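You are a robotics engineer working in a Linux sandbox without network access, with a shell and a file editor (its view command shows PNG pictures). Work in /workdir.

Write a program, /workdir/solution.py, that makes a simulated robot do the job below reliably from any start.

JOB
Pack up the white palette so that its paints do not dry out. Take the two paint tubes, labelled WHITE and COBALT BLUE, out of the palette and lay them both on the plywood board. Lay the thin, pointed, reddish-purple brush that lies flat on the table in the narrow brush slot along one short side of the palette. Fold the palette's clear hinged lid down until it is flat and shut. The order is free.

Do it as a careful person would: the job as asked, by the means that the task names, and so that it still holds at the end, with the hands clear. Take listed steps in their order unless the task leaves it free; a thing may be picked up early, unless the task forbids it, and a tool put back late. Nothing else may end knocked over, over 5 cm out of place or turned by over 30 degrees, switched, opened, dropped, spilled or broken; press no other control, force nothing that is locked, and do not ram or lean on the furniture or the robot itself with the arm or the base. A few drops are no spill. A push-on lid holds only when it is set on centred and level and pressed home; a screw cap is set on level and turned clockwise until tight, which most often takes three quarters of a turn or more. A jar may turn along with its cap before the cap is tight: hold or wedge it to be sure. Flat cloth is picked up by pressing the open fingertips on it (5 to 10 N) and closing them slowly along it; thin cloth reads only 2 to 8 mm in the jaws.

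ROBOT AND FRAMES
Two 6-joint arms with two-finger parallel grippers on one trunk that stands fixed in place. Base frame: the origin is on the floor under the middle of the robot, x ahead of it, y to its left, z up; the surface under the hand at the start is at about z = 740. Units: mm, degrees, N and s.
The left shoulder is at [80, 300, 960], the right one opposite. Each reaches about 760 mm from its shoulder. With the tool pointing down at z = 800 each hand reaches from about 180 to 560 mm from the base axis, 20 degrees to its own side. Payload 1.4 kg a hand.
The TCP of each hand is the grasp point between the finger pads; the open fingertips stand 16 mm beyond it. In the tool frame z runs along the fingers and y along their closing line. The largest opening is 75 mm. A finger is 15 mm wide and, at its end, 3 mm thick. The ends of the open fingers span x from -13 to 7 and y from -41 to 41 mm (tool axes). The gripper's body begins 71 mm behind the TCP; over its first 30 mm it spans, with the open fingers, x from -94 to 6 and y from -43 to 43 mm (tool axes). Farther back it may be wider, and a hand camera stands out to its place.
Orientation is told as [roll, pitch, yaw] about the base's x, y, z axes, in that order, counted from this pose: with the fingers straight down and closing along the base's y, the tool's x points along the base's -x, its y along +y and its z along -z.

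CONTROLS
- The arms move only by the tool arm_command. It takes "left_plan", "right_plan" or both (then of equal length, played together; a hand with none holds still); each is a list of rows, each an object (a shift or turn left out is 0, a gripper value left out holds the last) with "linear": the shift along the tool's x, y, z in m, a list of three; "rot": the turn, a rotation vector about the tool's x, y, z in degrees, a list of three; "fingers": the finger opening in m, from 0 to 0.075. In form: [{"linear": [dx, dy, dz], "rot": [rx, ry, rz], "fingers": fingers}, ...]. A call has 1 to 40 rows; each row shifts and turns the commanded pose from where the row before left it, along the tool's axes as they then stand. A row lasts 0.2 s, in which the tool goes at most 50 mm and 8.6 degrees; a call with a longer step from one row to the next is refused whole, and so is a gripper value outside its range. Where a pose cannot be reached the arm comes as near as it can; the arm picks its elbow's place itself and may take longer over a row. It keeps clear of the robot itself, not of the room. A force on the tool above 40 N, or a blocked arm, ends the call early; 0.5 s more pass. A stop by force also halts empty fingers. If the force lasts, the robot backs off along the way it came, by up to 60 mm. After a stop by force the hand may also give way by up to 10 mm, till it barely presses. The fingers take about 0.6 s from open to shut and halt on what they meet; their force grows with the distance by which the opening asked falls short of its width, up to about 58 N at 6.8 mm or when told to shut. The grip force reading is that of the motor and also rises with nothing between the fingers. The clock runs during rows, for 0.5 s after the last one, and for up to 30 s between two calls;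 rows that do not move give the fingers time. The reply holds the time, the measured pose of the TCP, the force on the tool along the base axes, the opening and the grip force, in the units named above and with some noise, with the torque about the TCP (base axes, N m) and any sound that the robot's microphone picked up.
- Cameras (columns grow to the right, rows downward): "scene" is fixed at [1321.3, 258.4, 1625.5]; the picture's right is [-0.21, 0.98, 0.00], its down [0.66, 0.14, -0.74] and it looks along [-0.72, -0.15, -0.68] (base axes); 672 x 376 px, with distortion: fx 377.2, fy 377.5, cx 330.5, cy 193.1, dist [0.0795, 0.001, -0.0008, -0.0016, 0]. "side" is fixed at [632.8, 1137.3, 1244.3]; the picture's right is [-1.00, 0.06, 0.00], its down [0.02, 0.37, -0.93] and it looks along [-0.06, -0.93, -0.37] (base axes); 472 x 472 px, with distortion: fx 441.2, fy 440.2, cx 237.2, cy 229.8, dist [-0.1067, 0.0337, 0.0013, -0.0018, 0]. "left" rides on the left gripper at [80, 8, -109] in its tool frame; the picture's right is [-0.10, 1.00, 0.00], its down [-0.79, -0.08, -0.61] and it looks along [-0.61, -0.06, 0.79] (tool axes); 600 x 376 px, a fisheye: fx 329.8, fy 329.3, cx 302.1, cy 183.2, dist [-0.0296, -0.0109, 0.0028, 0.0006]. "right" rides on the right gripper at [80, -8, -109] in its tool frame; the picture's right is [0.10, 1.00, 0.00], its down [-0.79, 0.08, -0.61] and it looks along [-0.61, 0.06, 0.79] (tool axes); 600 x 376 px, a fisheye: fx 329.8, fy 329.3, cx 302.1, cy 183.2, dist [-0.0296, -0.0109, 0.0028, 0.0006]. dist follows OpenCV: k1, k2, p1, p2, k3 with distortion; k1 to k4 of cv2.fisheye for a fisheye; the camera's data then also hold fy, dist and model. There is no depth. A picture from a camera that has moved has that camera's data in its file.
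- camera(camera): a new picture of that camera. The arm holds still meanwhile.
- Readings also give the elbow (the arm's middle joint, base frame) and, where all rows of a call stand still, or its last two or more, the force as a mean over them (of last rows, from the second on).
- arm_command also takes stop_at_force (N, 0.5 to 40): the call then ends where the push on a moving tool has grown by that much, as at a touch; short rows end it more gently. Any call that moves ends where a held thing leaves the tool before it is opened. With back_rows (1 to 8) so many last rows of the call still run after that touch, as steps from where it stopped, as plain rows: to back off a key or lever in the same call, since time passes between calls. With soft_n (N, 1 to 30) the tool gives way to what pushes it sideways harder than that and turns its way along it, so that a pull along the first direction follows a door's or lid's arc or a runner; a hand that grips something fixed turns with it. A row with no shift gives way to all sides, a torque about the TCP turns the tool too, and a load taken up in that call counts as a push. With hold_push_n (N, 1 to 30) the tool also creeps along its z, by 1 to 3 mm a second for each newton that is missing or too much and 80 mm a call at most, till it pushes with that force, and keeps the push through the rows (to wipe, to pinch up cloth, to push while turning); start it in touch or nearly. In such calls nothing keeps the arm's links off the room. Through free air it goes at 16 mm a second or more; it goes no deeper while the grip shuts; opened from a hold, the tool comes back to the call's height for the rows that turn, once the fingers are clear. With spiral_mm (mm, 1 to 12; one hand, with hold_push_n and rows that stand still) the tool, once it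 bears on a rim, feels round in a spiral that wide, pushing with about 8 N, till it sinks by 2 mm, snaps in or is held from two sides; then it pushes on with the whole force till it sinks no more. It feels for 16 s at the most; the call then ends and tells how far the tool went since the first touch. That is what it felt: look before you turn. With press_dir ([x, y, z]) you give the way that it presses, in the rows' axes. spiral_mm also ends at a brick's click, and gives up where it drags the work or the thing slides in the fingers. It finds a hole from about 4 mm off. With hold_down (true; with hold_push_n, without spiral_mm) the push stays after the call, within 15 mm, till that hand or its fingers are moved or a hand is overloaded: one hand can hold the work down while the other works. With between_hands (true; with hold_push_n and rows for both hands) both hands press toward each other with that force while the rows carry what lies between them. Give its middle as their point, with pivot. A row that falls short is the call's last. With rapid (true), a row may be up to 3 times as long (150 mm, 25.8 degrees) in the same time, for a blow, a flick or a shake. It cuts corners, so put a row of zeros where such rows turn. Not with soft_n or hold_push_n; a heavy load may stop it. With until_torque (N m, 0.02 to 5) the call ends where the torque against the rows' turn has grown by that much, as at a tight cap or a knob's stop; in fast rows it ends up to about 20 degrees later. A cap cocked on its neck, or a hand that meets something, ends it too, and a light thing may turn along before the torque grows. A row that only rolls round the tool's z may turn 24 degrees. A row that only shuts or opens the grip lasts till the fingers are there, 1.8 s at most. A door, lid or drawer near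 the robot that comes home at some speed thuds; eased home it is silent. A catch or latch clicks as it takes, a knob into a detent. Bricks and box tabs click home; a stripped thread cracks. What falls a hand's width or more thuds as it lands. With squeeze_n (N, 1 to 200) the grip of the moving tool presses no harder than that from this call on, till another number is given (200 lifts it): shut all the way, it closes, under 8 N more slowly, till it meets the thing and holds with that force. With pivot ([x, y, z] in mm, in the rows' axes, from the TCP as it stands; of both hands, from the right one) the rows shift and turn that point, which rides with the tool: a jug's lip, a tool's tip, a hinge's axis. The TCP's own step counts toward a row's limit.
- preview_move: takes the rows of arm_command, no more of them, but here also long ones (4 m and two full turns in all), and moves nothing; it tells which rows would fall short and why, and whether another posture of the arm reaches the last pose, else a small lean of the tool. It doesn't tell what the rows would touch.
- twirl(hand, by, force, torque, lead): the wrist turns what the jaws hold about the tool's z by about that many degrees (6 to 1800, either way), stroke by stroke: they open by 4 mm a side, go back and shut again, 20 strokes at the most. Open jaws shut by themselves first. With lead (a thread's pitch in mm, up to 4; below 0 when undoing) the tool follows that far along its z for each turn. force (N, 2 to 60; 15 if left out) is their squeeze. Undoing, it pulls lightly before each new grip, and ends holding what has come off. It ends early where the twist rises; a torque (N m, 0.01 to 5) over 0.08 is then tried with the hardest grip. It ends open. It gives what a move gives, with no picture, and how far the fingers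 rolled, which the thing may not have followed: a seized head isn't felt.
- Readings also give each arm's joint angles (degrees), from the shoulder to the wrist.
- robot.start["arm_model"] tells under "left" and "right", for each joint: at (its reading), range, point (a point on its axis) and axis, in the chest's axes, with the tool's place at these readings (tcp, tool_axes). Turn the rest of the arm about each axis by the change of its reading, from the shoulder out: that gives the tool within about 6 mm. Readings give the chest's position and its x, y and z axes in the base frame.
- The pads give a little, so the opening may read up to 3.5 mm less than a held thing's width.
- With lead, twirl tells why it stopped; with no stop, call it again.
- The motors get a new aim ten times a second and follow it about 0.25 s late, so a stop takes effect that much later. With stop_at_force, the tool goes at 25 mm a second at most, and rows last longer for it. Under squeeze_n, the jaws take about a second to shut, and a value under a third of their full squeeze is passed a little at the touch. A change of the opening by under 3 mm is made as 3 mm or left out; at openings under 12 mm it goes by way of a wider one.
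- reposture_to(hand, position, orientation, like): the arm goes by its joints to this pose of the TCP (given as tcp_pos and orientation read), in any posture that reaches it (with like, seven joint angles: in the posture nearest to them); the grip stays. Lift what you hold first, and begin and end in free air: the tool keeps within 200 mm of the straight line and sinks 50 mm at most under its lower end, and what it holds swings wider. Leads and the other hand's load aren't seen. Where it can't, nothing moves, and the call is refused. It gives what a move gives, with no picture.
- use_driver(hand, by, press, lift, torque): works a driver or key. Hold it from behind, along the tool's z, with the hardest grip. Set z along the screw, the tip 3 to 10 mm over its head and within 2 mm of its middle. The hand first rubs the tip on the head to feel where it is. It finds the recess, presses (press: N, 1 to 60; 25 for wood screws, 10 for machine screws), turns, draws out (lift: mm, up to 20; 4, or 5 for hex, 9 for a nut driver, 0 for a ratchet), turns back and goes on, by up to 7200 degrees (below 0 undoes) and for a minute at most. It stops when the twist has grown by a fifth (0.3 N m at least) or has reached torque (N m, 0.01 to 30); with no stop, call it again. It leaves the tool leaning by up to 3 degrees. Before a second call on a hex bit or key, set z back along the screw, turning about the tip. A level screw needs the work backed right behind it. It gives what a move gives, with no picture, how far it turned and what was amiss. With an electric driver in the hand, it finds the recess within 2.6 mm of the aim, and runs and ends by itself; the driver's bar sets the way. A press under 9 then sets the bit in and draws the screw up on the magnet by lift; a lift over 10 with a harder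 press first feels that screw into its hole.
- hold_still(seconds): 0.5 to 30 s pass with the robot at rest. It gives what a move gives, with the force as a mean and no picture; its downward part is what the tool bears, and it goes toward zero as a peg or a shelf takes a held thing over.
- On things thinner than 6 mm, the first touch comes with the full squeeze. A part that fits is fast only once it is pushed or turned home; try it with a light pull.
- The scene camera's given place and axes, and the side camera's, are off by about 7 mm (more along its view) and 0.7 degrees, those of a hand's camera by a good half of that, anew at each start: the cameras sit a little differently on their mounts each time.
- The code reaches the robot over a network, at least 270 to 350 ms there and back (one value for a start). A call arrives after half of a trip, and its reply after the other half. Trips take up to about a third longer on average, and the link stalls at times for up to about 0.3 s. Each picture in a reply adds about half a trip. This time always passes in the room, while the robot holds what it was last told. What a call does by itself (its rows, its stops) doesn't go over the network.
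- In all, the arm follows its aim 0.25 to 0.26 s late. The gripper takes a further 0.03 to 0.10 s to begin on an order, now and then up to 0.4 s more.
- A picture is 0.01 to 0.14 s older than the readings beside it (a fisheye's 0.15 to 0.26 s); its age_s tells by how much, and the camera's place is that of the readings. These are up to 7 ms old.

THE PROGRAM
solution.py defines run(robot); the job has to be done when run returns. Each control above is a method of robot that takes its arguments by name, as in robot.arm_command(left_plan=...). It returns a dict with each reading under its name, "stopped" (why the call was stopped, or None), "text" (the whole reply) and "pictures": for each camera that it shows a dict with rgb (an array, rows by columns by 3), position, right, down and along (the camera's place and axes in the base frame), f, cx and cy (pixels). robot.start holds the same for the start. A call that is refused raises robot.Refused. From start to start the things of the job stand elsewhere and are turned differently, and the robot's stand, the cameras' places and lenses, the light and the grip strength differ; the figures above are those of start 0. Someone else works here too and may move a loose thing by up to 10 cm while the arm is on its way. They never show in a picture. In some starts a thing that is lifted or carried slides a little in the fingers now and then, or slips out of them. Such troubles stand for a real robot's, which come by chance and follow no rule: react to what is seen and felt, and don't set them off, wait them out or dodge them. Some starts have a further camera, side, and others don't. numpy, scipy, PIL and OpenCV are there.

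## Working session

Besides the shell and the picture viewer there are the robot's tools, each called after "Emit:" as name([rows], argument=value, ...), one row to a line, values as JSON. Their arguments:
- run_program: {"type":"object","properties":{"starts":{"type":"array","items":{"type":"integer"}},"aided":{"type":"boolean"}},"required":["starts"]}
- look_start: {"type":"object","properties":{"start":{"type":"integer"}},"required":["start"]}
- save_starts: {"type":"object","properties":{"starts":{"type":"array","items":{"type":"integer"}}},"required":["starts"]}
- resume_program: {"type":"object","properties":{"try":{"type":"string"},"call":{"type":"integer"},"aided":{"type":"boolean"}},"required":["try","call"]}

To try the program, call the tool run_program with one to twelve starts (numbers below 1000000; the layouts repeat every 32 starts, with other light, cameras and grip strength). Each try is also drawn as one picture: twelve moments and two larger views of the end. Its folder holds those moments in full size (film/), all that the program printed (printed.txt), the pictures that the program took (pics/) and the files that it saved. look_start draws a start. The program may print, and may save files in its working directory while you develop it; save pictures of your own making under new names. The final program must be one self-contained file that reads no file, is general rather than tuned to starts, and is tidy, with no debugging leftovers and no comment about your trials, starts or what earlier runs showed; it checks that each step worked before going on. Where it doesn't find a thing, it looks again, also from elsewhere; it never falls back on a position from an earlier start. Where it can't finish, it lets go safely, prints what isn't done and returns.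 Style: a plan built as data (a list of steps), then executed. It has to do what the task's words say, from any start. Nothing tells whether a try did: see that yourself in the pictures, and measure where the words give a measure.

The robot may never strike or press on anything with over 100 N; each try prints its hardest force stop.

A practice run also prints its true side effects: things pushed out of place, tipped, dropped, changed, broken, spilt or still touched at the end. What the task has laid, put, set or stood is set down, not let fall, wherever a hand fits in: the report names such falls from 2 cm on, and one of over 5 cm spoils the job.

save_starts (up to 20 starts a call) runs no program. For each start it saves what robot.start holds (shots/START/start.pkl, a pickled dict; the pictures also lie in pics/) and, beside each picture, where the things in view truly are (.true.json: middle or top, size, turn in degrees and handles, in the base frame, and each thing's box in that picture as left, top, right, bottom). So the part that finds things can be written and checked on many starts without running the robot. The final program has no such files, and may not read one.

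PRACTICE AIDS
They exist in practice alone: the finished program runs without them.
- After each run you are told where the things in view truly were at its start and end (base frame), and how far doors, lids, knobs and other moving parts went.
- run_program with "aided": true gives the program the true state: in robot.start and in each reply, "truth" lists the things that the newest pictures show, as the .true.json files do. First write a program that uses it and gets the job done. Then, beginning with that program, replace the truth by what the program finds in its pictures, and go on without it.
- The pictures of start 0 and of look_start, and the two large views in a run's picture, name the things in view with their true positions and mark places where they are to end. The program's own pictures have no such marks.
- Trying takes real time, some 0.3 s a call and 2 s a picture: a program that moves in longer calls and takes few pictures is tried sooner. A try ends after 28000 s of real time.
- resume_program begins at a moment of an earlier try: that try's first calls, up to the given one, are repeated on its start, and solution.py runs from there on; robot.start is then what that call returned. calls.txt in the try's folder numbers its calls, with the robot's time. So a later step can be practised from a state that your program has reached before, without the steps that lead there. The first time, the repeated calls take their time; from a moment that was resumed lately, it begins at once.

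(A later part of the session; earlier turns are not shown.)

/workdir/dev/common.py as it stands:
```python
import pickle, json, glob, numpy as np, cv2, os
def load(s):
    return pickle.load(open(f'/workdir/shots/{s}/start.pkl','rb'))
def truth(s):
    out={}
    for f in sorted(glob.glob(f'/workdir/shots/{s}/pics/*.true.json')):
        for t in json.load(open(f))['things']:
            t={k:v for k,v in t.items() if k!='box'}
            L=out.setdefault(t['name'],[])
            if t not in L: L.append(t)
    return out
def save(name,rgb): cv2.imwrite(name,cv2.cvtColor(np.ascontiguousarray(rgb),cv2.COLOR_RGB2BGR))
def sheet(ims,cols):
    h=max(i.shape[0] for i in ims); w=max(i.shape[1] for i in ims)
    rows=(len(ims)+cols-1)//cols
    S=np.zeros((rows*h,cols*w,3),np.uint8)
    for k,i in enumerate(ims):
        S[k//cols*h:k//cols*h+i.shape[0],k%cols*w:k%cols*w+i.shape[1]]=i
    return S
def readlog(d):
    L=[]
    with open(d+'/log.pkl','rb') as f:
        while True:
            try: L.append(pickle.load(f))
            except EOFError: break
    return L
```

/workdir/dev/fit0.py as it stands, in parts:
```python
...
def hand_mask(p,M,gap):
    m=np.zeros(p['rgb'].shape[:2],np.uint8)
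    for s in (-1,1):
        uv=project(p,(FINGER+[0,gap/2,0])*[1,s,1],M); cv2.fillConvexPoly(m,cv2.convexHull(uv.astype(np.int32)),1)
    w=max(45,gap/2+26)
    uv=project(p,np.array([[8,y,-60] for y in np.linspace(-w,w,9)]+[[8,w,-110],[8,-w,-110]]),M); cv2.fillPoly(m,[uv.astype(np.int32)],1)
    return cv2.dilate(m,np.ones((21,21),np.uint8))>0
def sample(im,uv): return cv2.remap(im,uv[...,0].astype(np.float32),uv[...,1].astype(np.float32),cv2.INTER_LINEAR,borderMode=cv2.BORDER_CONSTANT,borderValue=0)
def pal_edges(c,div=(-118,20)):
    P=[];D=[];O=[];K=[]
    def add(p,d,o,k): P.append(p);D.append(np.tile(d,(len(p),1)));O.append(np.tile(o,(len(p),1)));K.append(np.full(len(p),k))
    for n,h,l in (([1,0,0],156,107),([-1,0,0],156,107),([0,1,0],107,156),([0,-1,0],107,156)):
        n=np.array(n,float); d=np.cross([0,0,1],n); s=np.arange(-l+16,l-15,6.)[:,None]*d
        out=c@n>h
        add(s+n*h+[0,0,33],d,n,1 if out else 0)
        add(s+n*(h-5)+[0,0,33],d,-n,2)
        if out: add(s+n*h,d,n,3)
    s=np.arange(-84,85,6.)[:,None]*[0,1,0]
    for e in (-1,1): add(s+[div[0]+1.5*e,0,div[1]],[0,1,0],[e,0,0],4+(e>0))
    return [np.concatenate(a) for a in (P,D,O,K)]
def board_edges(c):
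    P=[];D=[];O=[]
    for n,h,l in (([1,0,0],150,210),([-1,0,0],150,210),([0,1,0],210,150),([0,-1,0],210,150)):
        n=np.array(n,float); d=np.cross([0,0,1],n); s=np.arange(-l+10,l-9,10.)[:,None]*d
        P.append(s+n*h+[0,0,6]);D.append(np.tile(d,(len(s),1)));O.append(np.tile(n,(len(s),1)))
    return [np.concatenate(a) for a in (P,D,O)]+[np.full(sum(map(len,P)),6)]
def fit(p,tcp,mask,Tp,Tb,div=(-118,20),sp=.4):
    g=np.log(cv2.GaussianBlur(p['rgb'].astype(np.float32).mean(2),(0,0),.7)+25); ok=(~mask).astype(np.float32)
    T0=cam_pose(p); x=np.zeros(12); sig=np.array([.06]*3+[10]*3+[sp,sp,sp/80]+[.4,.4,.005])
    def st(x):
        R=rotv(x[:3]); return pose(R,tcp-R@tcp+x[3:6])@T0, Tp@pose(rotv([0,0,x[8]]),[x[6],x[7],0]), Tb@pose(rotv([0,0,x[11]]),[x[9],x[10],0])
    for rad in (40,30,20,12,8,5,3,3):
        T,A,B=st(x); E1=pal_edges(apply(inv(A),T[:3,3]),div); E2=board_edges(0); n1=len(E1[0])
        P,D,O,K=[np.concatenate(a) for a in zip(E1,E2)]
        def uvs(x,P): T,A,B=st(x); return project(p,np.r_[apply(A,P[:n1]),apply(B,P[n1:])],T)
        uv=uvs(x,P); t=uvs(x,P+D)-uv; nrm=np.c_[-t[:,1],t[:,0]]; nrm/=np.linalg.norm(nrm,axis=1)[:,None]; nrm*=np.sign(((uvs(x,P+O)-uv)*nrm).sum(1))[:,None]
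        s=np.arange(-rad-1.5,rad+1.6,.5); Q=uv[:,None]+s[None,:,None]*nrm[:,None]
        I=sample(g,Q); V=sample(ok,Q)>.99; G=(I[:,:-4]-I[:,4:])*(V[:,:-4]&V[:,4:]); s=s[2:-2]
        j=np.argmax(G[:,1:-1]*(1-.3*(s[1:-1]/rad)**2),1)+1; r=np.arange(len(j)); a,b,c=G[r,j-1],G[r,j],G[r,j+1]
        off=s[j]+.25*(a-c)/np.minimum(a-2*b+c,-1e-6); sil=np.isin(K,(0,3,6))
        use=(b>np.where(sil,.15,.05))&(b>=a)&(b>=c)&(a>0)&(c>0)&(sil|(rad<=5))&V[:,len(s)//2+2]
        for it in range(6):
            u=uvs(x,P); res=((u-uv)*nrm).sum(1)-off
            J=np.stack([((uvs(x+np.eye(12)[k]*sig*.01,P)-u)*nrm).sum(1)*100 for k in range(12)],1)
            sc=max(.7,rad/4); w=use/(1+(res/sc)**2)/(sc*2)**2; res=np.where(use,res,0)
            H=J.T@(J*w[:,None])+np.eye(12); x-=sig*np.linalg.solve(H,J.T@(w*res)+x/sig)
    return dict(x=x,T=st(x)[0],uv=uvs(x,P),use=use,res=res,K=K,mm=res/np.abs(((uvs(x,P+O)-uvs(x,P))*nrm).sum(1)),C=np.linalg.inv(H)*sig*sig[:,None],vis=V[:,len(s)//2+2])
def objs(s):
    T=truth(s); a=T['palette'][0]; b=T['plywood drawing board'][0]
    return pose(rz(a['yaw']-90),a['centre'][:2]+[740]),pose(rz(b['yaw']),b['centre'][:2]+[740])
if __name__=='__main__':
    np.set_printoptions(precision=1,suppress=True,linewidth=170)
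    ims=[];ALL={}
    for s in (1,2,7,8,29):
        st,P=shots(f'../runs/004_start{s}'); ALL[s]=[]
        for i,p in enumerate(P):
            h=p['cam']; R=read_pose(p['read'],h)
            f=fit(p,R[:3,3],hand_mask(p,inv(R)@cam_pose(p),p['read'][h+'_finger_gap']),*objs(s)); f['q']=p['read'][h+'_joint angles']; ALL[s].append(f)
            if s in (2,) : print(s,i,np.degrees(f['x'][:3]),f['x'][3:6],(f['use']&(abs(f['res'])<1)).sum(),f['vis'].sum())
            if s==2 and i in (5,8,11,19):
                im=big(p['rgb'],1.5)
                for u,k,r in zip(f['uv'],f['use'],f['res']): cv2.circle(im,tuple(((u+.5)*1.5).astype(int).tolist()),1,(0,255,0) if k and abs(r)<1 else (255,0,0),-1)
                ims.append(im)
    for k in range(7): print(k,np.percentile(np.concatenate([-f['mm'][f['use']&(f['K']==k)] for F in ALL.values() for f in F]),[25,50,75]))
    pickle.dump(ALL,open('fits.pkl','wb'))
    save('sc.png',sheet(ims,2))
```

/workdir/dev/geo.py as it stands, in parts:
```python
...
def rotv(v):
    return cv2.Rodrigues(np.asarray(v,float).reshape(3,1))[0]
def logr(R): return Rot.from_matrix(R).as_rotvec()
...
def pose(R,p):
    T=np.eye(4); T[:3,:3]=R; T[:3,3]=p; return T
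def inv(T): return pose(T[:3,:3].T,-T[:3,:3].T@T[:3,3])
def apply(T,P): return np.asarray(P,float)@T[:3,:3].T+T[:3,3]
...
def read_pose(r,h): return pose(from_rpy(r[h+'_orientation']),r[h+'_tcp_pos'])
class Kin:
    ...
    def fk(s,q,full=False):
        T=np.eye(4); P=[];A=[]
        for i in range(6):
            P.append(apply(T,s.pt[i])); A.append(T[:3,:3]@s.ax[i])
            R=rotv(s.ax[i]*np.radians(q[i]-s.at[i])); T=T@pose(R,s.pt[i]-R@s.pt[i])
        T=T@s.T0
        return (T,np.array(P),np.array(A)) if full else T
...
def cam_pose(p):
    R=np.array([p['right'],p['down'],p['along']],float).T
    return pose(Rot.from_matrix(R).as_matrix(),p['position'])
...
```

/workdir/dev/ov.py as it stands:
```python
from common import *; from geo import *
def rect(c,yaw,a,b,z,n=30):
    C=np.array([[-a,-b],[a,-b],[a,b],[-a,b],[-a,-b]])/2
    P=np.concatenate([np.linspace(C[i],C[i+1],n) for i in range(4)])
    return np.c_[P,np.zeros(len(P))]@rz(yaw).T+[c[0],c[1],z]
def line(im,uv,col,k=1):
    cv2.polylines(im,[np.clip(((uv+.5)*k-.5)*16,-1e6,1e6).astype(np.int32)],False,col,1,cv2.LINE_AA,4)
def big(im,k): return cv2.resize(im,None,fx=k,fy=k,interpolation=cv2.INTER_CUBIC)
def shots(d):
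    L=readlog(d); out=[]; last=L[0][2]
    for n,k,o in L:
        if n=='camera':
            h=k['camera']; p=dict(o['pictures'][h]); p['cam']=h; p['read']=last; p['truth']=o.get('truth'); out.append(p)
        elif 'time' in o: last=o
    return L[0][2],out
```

View /workdir/dev/sc.png

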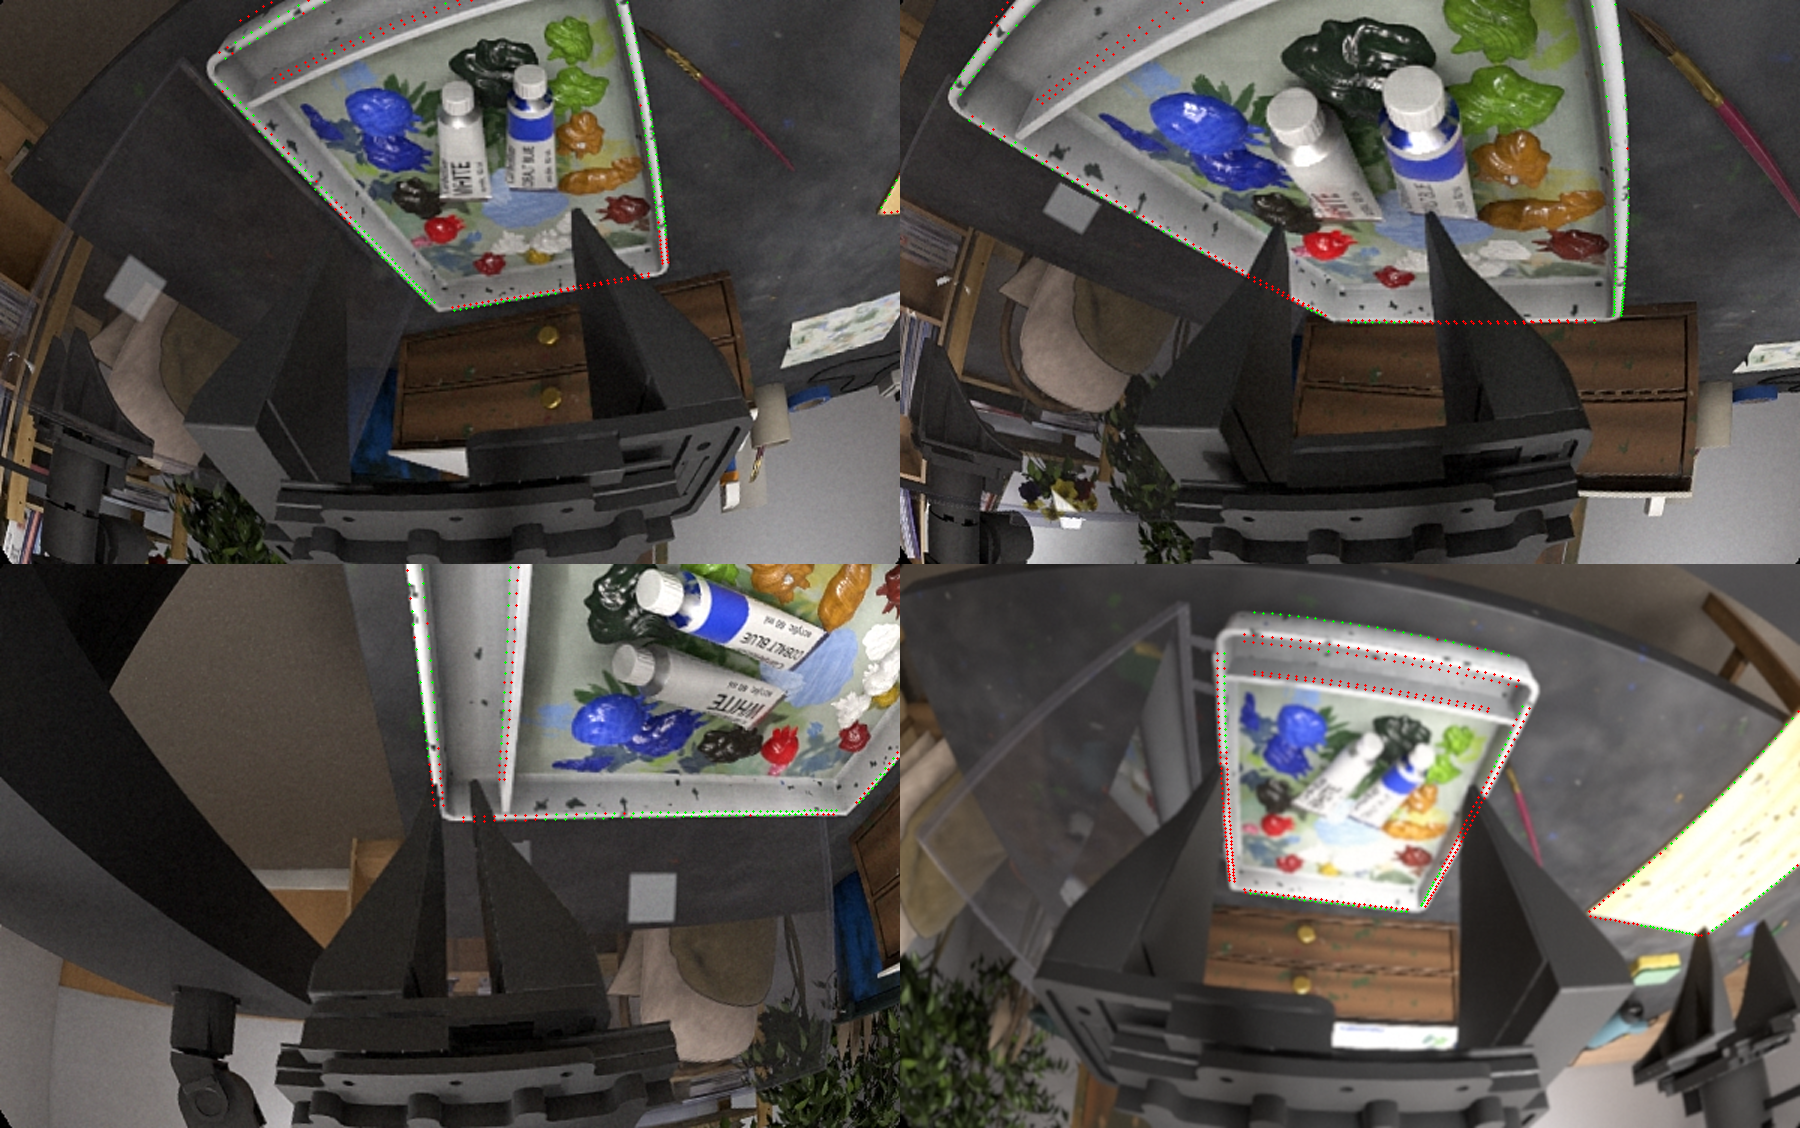

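```bash
cd /workdir/dev; python3 - <<'E'
import re
s=open('fit0.py').read()
a=s.index('def pal_edges'); b=s.index('def board_edges')
s=s[:a]+'''def pal_edges(c,dim):
    H,do,di,db,x0,x1,hd=dim
    P=[];D=[];O=[];K=[]
    def add(p,d,o,k): P.append(p);D.append(np.tile(d,(len(p),1)));O.append(np.tile(o,(len(p),1)));K.append(np.full(len(p),k))
    for n,h,l in (([1,0,0],156,107),([-1,0,0],156,107),([0,1,0],107,156),([0,-1,0],107,156)):
        n=np.array(n,float); d=np.cross([0,0,1],n); s=np.arange(-l+16,l-15,6.)[:,None]*d
        out=c@n>h
        add(s+n*(h+do)+[0,0,H],d,n,1 if out else 0)
        add(s+n*(h+di)+[0,0,H],d,-n,2)
        if out: add(s+n*(h+db),d,n,3)
    s=np.arange(-84,85,6.)[:,None]*[0,1,0]
    for e,x in ((-1,x0),(1,x1)): add(s+[x,0,hd],[0,1,0],[e,0,0],4+(e>0))
    return [np.concatenate(a) for a in (P,D,O,K)]
'''+s[b:]
s=s.replace("g=np.log(cv2.GaussianBlur(p['rgb'].astype(np.float32).mean(2),(0,0),.7)+25)","g=cv2.GaussianBlur(p['rgb'].astype(np.float32).mean(2),(0,0),.7); g/=np.percentile(g,97)*.7")
s=s.replace("    return dict(x=x,","""    c=apply(inv(A),T[:3,3]); u=uvs(x,P)
    Jd=np.stack([((uvs(x,np.r_[pal_edges(c,div+np.eye(7)[k]*.1)[0],P[n1:]])-u)*nrm).sum(1)*10 for k in range(7)],1)
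    Bm=J.T@(Jd*w[:,None]); Hd=Jd.T@(Jd*w[:,None])-Bm.T@np.linalg.solve(H,Bm); gd=Jd.T@(w*res)
    return dict(Hd=Hd,gd=gd,x=x,""")
s=s[:s.index("if __name__")]+'''
if __name__=='__main__':
    np.set_printoptions(precision=1,suppress=True,linewidth=170)
    dim=np.array([37,0,-5,0,-119.5,-115.5,26.])
    DATA={s:shots(f'../runs/004_start{s}')[1] for s in (1,2,7,8,29)}
    for it in range(6):
      ALL={}
      for s,P in DATA.items():
        ALL[s]=[]
        for i,p in enumerate(P):
            h=p['cam']; R=read_pose(p['read'],h)
            f=fit(p,R[:3,3],hand_mask(p,inv(R)@cam_pose(p),p['read'][h+'_finger_gap']),*objs(s),div=dim); f['q']=p['read'][h+'_joint angles']; ALL[s].append(f)
      FF=[f for F in ALL.values() for f in F]
      dim-=1.3*np.linalg.solve(sum(f['Hd'] for f in FF),sum(f['gd'] for f in FF)); print(dim,sum((f['use']&(abs(f['res'])<1)).sum() for f in FF)/sum(f['vis'].sum() for f in FF))
    pickle.dump(ALL,open('fits.pkl','wb'))
    for i in range(25): print(i,*[f"{np.degrees(f['x'][:3])}{f['x'][3:6]} {(f['use']&(abs(f['res'])<1)).sum()/f['vis'].sum():.2f} |" for f in (ALL[s][i] for s in (1,2,7))])
'''
open('fit0.py','w').write(s)
E
time python3 fit0.py
```

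```text
[  35.5    0.    -5.4    0.  -118.4 -113.5   25.1] 0.5772096648480125
[  34.7    0.4   -5.1   -0.2 -117.3 -112.5   24.1] 0.6275761614032913
[  34.1    0.7   -4.9   -0.7 -117.  -112.2   24.7] 0.6473773789261953
[  33.2    1.2   -4.4   -1.3 -117.2 -112.5   26.2] 0.6660297697925976
[  32.5    1.4   -4.1   -1.9 -117.6 -113.    28.1] 0.6979803879376595
[  31.9    1.5   -4.    -2.  -117.9 -113.3   28.5] 0.7649643559488692
0 [ 1.6 -2.2  0.4][-2.7  0.2  6.1] 0.58 | [-2.7 -4.5  2.8][-6.2  3.9 10.8] 0.60 | [-0.9 -1.4  0.7][ 1.6  2.4 -0.2] 0.69 |
1 [ 1.6 -2.1  0.4][-1.8  0.4  6.1] 0.59 | [-2.6 -4.6  3. ][-6.3  3.2 10.8] 0.55 | [-0.9 -1.4  0.9][ 1.6  2.9 -0.1] 0.71 |
2 [ 1.6 -2.1  0.5][-2.7  0.7  6. ] 0.58 | [-2.6 -4.6  2.8][-6.   3.4 10.7] 0.57 | [-0.9 -1.4  0.7][1.6 2.5 0. ] 0.71 |
3 [ 1.5 -2.1  0.4][-2.4  0.6  6.1] 0.60 | [-2.4 -4.7  2.9][-3.5  2.2 10.7] 0.61 | [-1.  -1.4  0.7][ 1.8  3.1 -0.3] 0.74 |
4 [ 0.1 -2.8  0.4][-0.8 -4.9  4.4] 0.81 | [-4.4  0.1  2.8][-13.7  -2.9   9.3] 0.88 | [-1.2 -0.4  0.9][ 1.  -0.2 -2.1] 0.84 |
5 [-0.4 -2.7  0.6][-3.4 -5.8  4.7] 0.84 | [-4.2  1.4  1.7][-16.3   0.6   6. ] 0.89 | [-1.2 -0.1  0.7][ 1.3  0.3 -2.5] 0.87 |
6 [-0.4 -2.5  0.5][-5.7 -6.9  5.9] 0.82 | [-3.5  1.4  0.8][-17.9  -1.1   6.7] 0.86 | [-1.2 -0.   0.3][ 0.5 -0.5 -2. ] 0.81 |
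7 [ 0.1 -2.6  0.6][-5.1 -5.5  7.1] 0.82 | [-4.1  1.3  0.3][-11.7   4.2   6.9] 0.70 | [-0.6 -0.1  0.3][ 1.3  0.1 -0.2] 0.79 |
8 [ 0.2 -2.5  0.7][-4.9 -5.1  7.1] 0.74 | [-4.2  0.9  0.4][-16.7   4.7   7.2] 0.83 | [-0.5 -0.1  0.3][ 0.6 -0.  -0.1] 0.82 |
9 [-0.4 -2.5  0.8][-3.4 -2.5  4.7] 0.67 | [-4.3  1.3  0.7][-15.2   6.1   6.4] 0.82 | [-0.9 -0.   0.5][ 2.   2.5 -2. ] 0.70 |
10 [-0.4 -2.8  0.8][-2.1 -3.6  3.1] 0.83 | [-5.6  1.8  1.7][-12.7  18.1   6.4] 0.64 | [-2.5 -0.3  0.6][ 3.1  7.9 -4.2] 0.52 |
11 [ 1.2 -2.6  0.6][-0.9 -5.4  5.9] 0.83 | [-1.3  1.9  2.3][-8.7  2.   9.2] 0.88 | [1.1 0.  0.7][ 3.5 -5.1  1. ] 0.77 |
12 [ 0.9 -2.8  0.8][-1.2 -3.3  5. ] 0.77 | [-1.1  1.9  2.5][-8.2  1.2  6.8] 0.85 | [ 0.4 -0.1  0.9][ 3.3 -1.1 -0.5] 0.86 |
13 [ 1.5 -2.6  0.5][-2.6 -6.5  5.9] 0.84 | [-1.6  2.   1.4][-10.    3.2   9.7] 0.90 | [1.3 0.1 0.5][ 1.9 -6.8  2.2] 0.78 |
14 [ 0.3 -2.9  0.2][-1.3 -4.9  4.1] 0.75 | [-4.7 -0.5  2.4][-12.5  -2.6   9.5] 0.79 | [-2.4 -1.9  0.4][-1.  13.8 -4.2] 0.56 |
15 [ 6.1 -2.6  0.5][  4.3  -7.4 -14.5] 0.46 | [-2.2  0.5  2.4][-5.6  9.8 -6.7] 0.46 | [ 6.9 -0.6  1.3][  7.1  -9.4 -22.1] 0.40 |
16 [ 0.4 -3.2  0.1][-0.4 -4.3  2.4] 0.76 | [-4.1 -0.4  3.2][-9.  -5.2 11.1] 0.85 | [-1.2 -0.8  0.9][ 0.1  0.7 -2.2] 0.80 |
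17 [ 0.1 -2.8  0.5][-0.9 -4.7  4.3] 0.80 | [-4.4  0.1  2.8][-13.6  -2.5   9.3] 0.87 | [-1.7 -0.3  1.3][-0.4  8.2  0.7] 0.58 |
18 [-0.5  0.9 -0.8][-6.7 -8.1 12.4] 0.54 | [-0.3  0.   3.4][ -4.1 -10.2  17.5] 0.58 | [-4.3  2.7  1. ][ 3.3 -6.4 -4.3] 0.70 |
19 [-0.7  0.6 -0.8][-1.6 -4.7  1.5] 0.78 | [-0.7 -0.2  3.2][-1.3  1.5  1.8] 0.79 | [-4.8  1.7  1.1][ 10.1 -10.7  -4.9] 0.78 |
20 [-0.7  0.6 -0.4][-2.5 -3.6  1.7] 0.88 | [-0.3 -0.2  3.5][-1.2  1.4  2.1] 0.78 | [-4.7  2.   1.7][ 6.8 -6.9 -5.8] 0.86 |
21 [-0.6  0.7 -0.4][-2.5 -3.   1.4] 0.92 | [-0.1 -0.1  3.4][-0.5  1.1  2.5] 0.77 | [-4.5  2.3  1.8][ 4.7 -6.8 -6.4] 0.91 |
22 [-0.6  0.7 -0.4][-2.2 -2.8  1.5] 0.93 | [-0.5 -0.3  3.3][-0.4  1.3  2.3] 0.92 | [-4.5  2.3  1.8][ 4.1 -5.9 -6.1] 0.88 |
23 [-0.9  0.4 -0.8][ 0.2 -5.7  1.1] 0.84 | [-0.7 -0.5  3. ][0.2 0.  1.6] 0.87 | [-5.   1.4  1.2][ 8.2 -6.  -6.2] 0.84 |
24 [-0.7  0.6 -0.8][-1.3 -4.7  1.3] 0.77 | [-0.7 -0.2  3.1][-1.1  1.3  1.5] 0.79 | [-4.9  1.8  1.1][ 10.  -10.2  -5. ] 0.74 |
real	1m9.695s
user	1m8.205s
sys	0m1.350s
```

```bash
cd /workdir/dev; sed -i 's/dim=np.array(\[37.*/dim=np.array([31,2,-3.5,-2,-118,-113.3,28.])/; s/^    for i in range(25): print.*$//' fit0.py; python3 fit0.py; python3 -c "
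from ov import *
A=pickle.load(open('fits.pkl','rb')); ims=[]
for s,i in ((1,0),(1,15),(7,17),(7,13)):
    p=shots(f'../runs/004_start{s}')[1][i]; f=A[s][i]; im=big(p['rgb'],1.5)
    for u,k,r in zip(f['uv'],f['use'],f['res']): cv2.circle(im,tuple(((u+.5)*1.5).astype(int).tolist()),1,(0,255,0) if k and abs(r)<1 else (255,0,0),-1)
    ims.append(im)
save('sc.png',sheet(ims,2))
"
```

```text
[  31.2    1.8   -3.8   -1.9 -118.  -113.4   28.2] 0.7651917585285719
[  31.3    1.6   -3.9   -1.9 -118.  -113.4   28.4] 0.7655102479795962
[  31.3    1.6   -3.8   -1.9 -118.  -113.4   28.3] 0.7743580292419217
[  31.4    1.6   -3.9   -1.9 -118.1 -113.5   28.5] 0.770604142339131
[  31.4    1.6   -3.8   -1.9 -118.1 -113.4   28.4] 0.7730274271322829
[  31.4    1.6   -3.9   -1.9 -118.  -113.4   28.5] 0.7683159188690842
```

View /workdir/dev/sc.png

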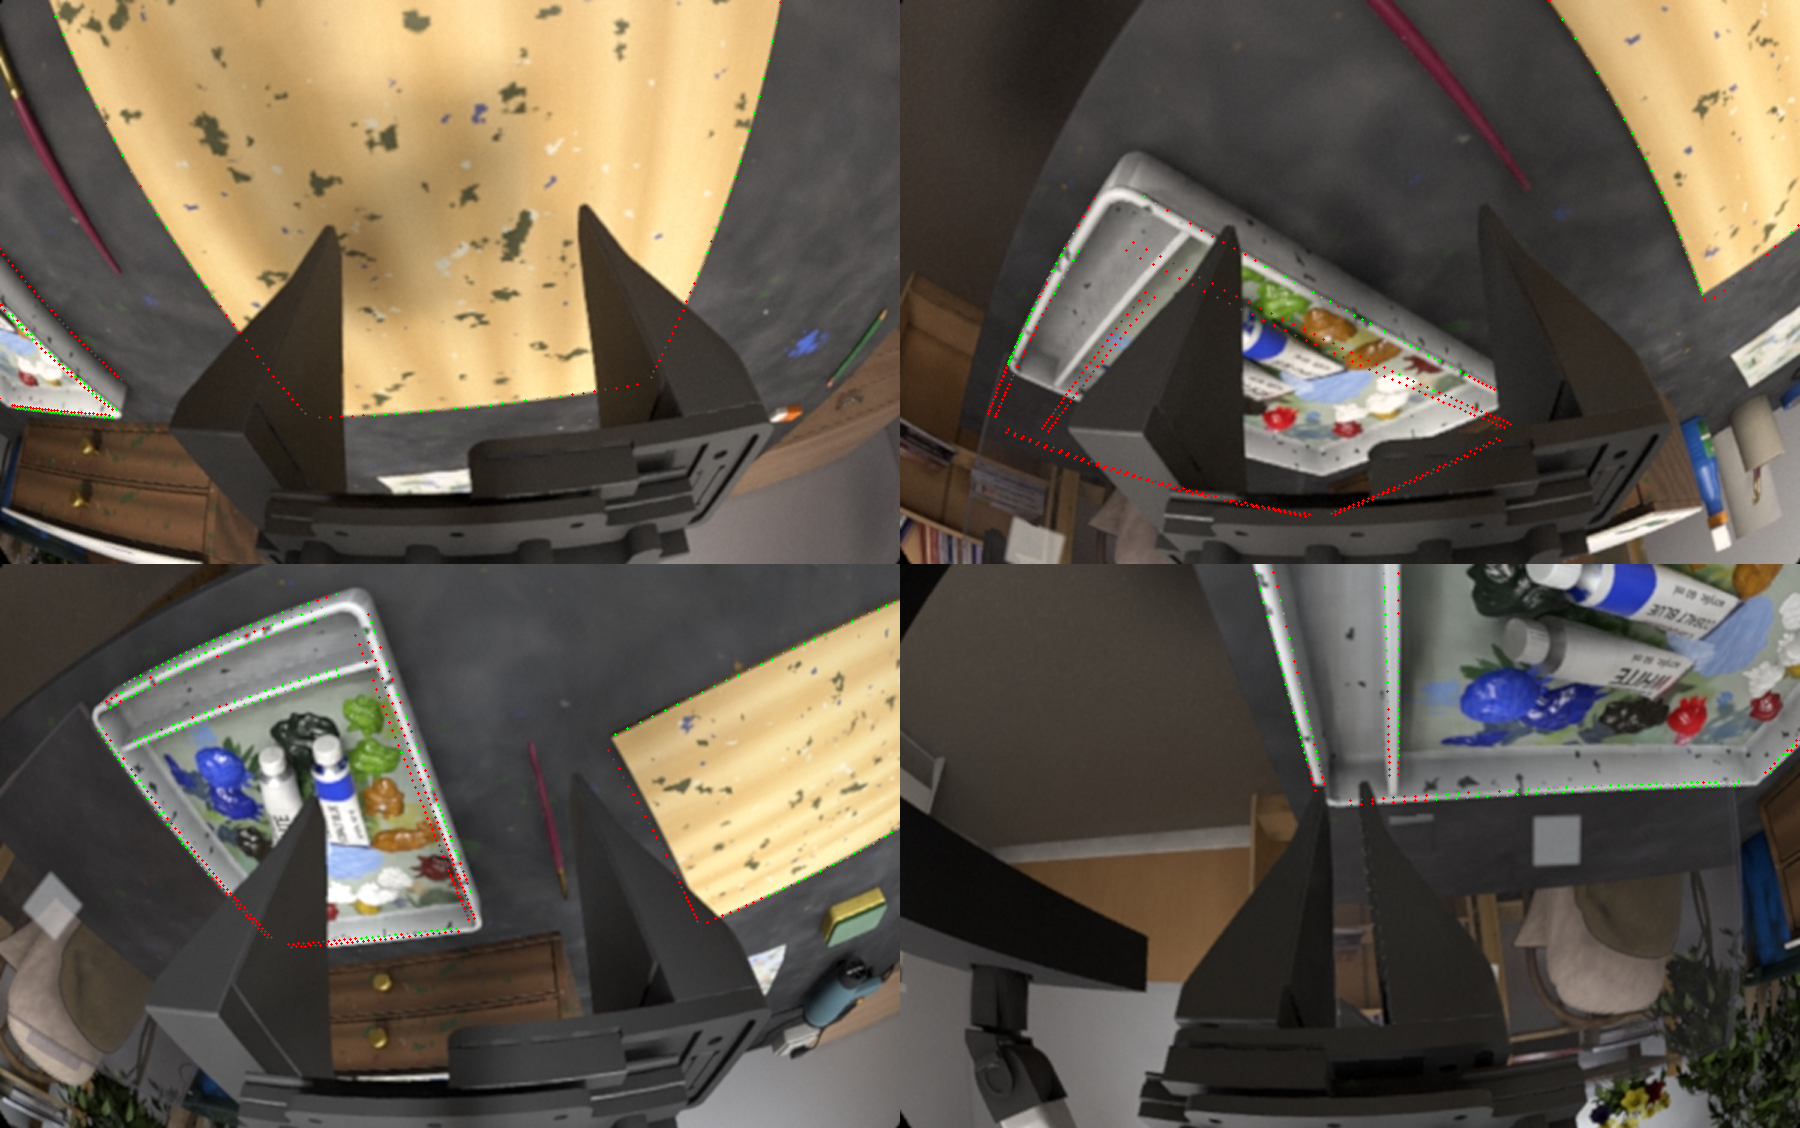

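```bash
cd /workdir/dev; python3 - <<'E'
s=open('fit0.py').read()
s=s.replace('''        add(s+n*(h+do)+[0,0,H],d,n,1 if out else 0)
        add(s+n*(h+di)+[0,0,H],d,-n,2)
''','''        m=s+n*(h+do)+[0,0,H]; o=np.cross(d,c-m[0]); o/=np.linalg.norm(o)
        add(m+o*di,d,o,1 if out else 0)
        add(m-o*di,d,-o,2)
''')
s=s.replace("I=sample(g,Q);","I=sample(g,Q); I=np.where((K==3)[:,None]|((K==0)&(rad>3))[:,None],np.clip(I/dark,.9,1.7)*.6,I);")
s=s.replace("    T0=cam_pose(p);","    dark=np.percentile(g[~mask&(g<.7)],60)\n    T0=cam_pose(p);")
s=s.replace("dim=np.array([31,2,-3.5,-2,-118,-113.3,28.])","dim=np.array([31,-1.1,2.7,-2,-118,-113.3,28.])")
open('fit0.py','w').write(s)
E
python3 fit0.py; cat > kfit.py <<'E'
from ov import *
from scipy.optimize import least_squares
np.set_printoptions(precision=1,suppress=True,linewidth=170)
A=pickle.load(open('fits.pkl','rb'))
for s in A:
  st,P=shots(f'../runs/004_start{s}')
  for h in ('left','right'):
    K=Kin(st,h); M=inv(read_pose(st,h))@cam_pose(st['pictures'][h])
    F=[(i,f) for i,(f,p) in enumerate(zip(A[s],P)) if p['cam']==h and (f['use']&(abs(f['res'])<1)).sum()/f['vis'].sum()>.55]
    def res(v,raw=False):
        out=[]
        for i,f in F:
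            T=K.fk(np.array(f['q'])[K.k]+v[:6]); T[:3,3]+=v[12:15]; tcp=T[:3,3]
            E=f['T']@inv(T@pose(rotv(np.radians(v[9:12]))@M[:3,:3],M[:3,3]+v[6:9]))
            e=np.r_[logr(E[:3,:3]),apply(E,tcp)-tcp]
            C=f['C'][:6,:6]+np.diag([.003]*3+[.7]*3)**2
            out.append(np.r_[np.degrees(e[:3]),e[3:]] if raw else np.linalg.solve(np.linalg.cholesky(C),e))
        return np.array(out) if raw else np.r_[np.ravel(out),v/([2]*6+[5]*3+[.5]*3+[4]*3)]
    r=least_squares(res,np.zeros(15),loss='soft_l1'); R=res(r.x,True)
    print(s,h,len(F),r.x,'med',np.median(abs(R),0),'max',abs(R).max(0))
E
python3 kfit.py
```

```text
[  31.4   -1.2    2.5   -1.9 -118.  -113.4   28.7] 0.7588531340552082
[  31.6   -1.2    2.4   -1.8 -118.2 -113.6   29.1] 0.7900045710802986
[  31.6   -1.2    2.4   -1.8 -118.2 -113.7   29.2] 0.7925447679376294
[  31.7   -1.2    2.3   -1.8 -118.3 -113.7   29.3] 0.7931044985228276
[  31.7   -1.2    2.3   -1.8 -118.3 -113.7   29.4] 0.794236802826769
[  31.8   -1.2    2.3   -1.8 -118.3 -113.7   29.5] 0.7920855419484555
1 left 18 [ 0.6 -0.   0.3 -2.4  1.6  0.8  4.4 -1.4 -4.3  0.  -0.3 -0.  -4.   0.5  0.7] med [0.2 0.1 0.2 0.7 0.6 0.6] max [0.7 0.6 0.4 2.6 3.7 3.3]
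1 right 7 [ 0.   0.2  0.1  0.4 -0.1  0.6  4.3 -2.  -2.3  0.4 -0.1  0.1  4.6 -0.3  1. ] med [0.2 0.  0.2 0.1 0.3 0.1] max [0.3 0.1 0.3 0.3 1.1 0.7]
2 left 17 [-0.7  0.4  0.4 -2.5 -4.3  2.5 12.3 -1.6 -8.3 -0.6 -0.7 -0.1 -2.2 10.4  4.1] med [0.2 0.3 0.2 0.9 0.7 0.7] max [2.3 0.6 0.5 5.  8.1 4. ]
2 right 7 [-0.2  0.2 -1.2  0.7  0.4 -3.4  2.9  0.5  0.5 -0.4  0.2 -0.1 -1.9  2.3 -0.5] med [0.2 0.  0.1 0.1 0.6 0.5] max [ 0.7  0.1  0.2  0.8  6.1 10.4]
7 left 18 [-0.2 -0.2  0.7 -1.3 -0.9  0.8  1.7  1.1 -0.3 -0.1 -0.3 -0.1  0.7  2.1 -1.3] med [0.1 0.1 0.2 0.3 0.8 0.8] max [1.4 0.5 0.3 1.5 4.2 3.4]
7 right 7 [ 1.3  0.3  0.2  3.1  3.2 -0.6 -2.7 -1.4  4.2  0.1  0.4 -0.  16.5  2.1  0.8] med [0.1 0.1 0.2 0.5 0.4 0.4] max [0.1 0.4 0.3 3.3 2.3 2. ]
8 left 18 [ 0.9 -0.3  0.8 -0.   2.5  1.7  3.4 -1.8 -9.3 -0.2 -0.1 -0.   6.  -1.3 -1.5] med [0.2 0.1 0.1 0.9 0.6 0.4] max [0.4 0.6 0.2 2.1 2.2 2.5]
8 right 5 [-0.4  0.   0.4  2.  -1.3 -0.3 -1.6  0.3 -0.9  0.1  0.3 -0.   6.9 -2.4  0.3] med [0.1 0.1 0.2 0.2 0.4 0.6] max [0.1 0.2 0.2 0.3 0.6 0.7]
29 left 18 [-0.1 -0.4  0.7 -0.4 -0.5 -0.2 -2.3 -1.7 -1.2 -0.1 -0.3  0.   3.  -0.5 -3.4] med [0.2 0.2 0.1 0.6 0.7 0.6] max [0.5 0.5 0.4 1.5 6.3 2.4]
29 right 7 [-0.8  0.4  2.5  3.3  0.4 -3.5 -7.9 -6.3  0.9  0.2  0.2 -0.  23.   8.4  1.9] med [0.1 0.1 0.2 1.2 0.3 0.7] max [0.4 0.3 0.4 2.9 1.1 2.3]
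```

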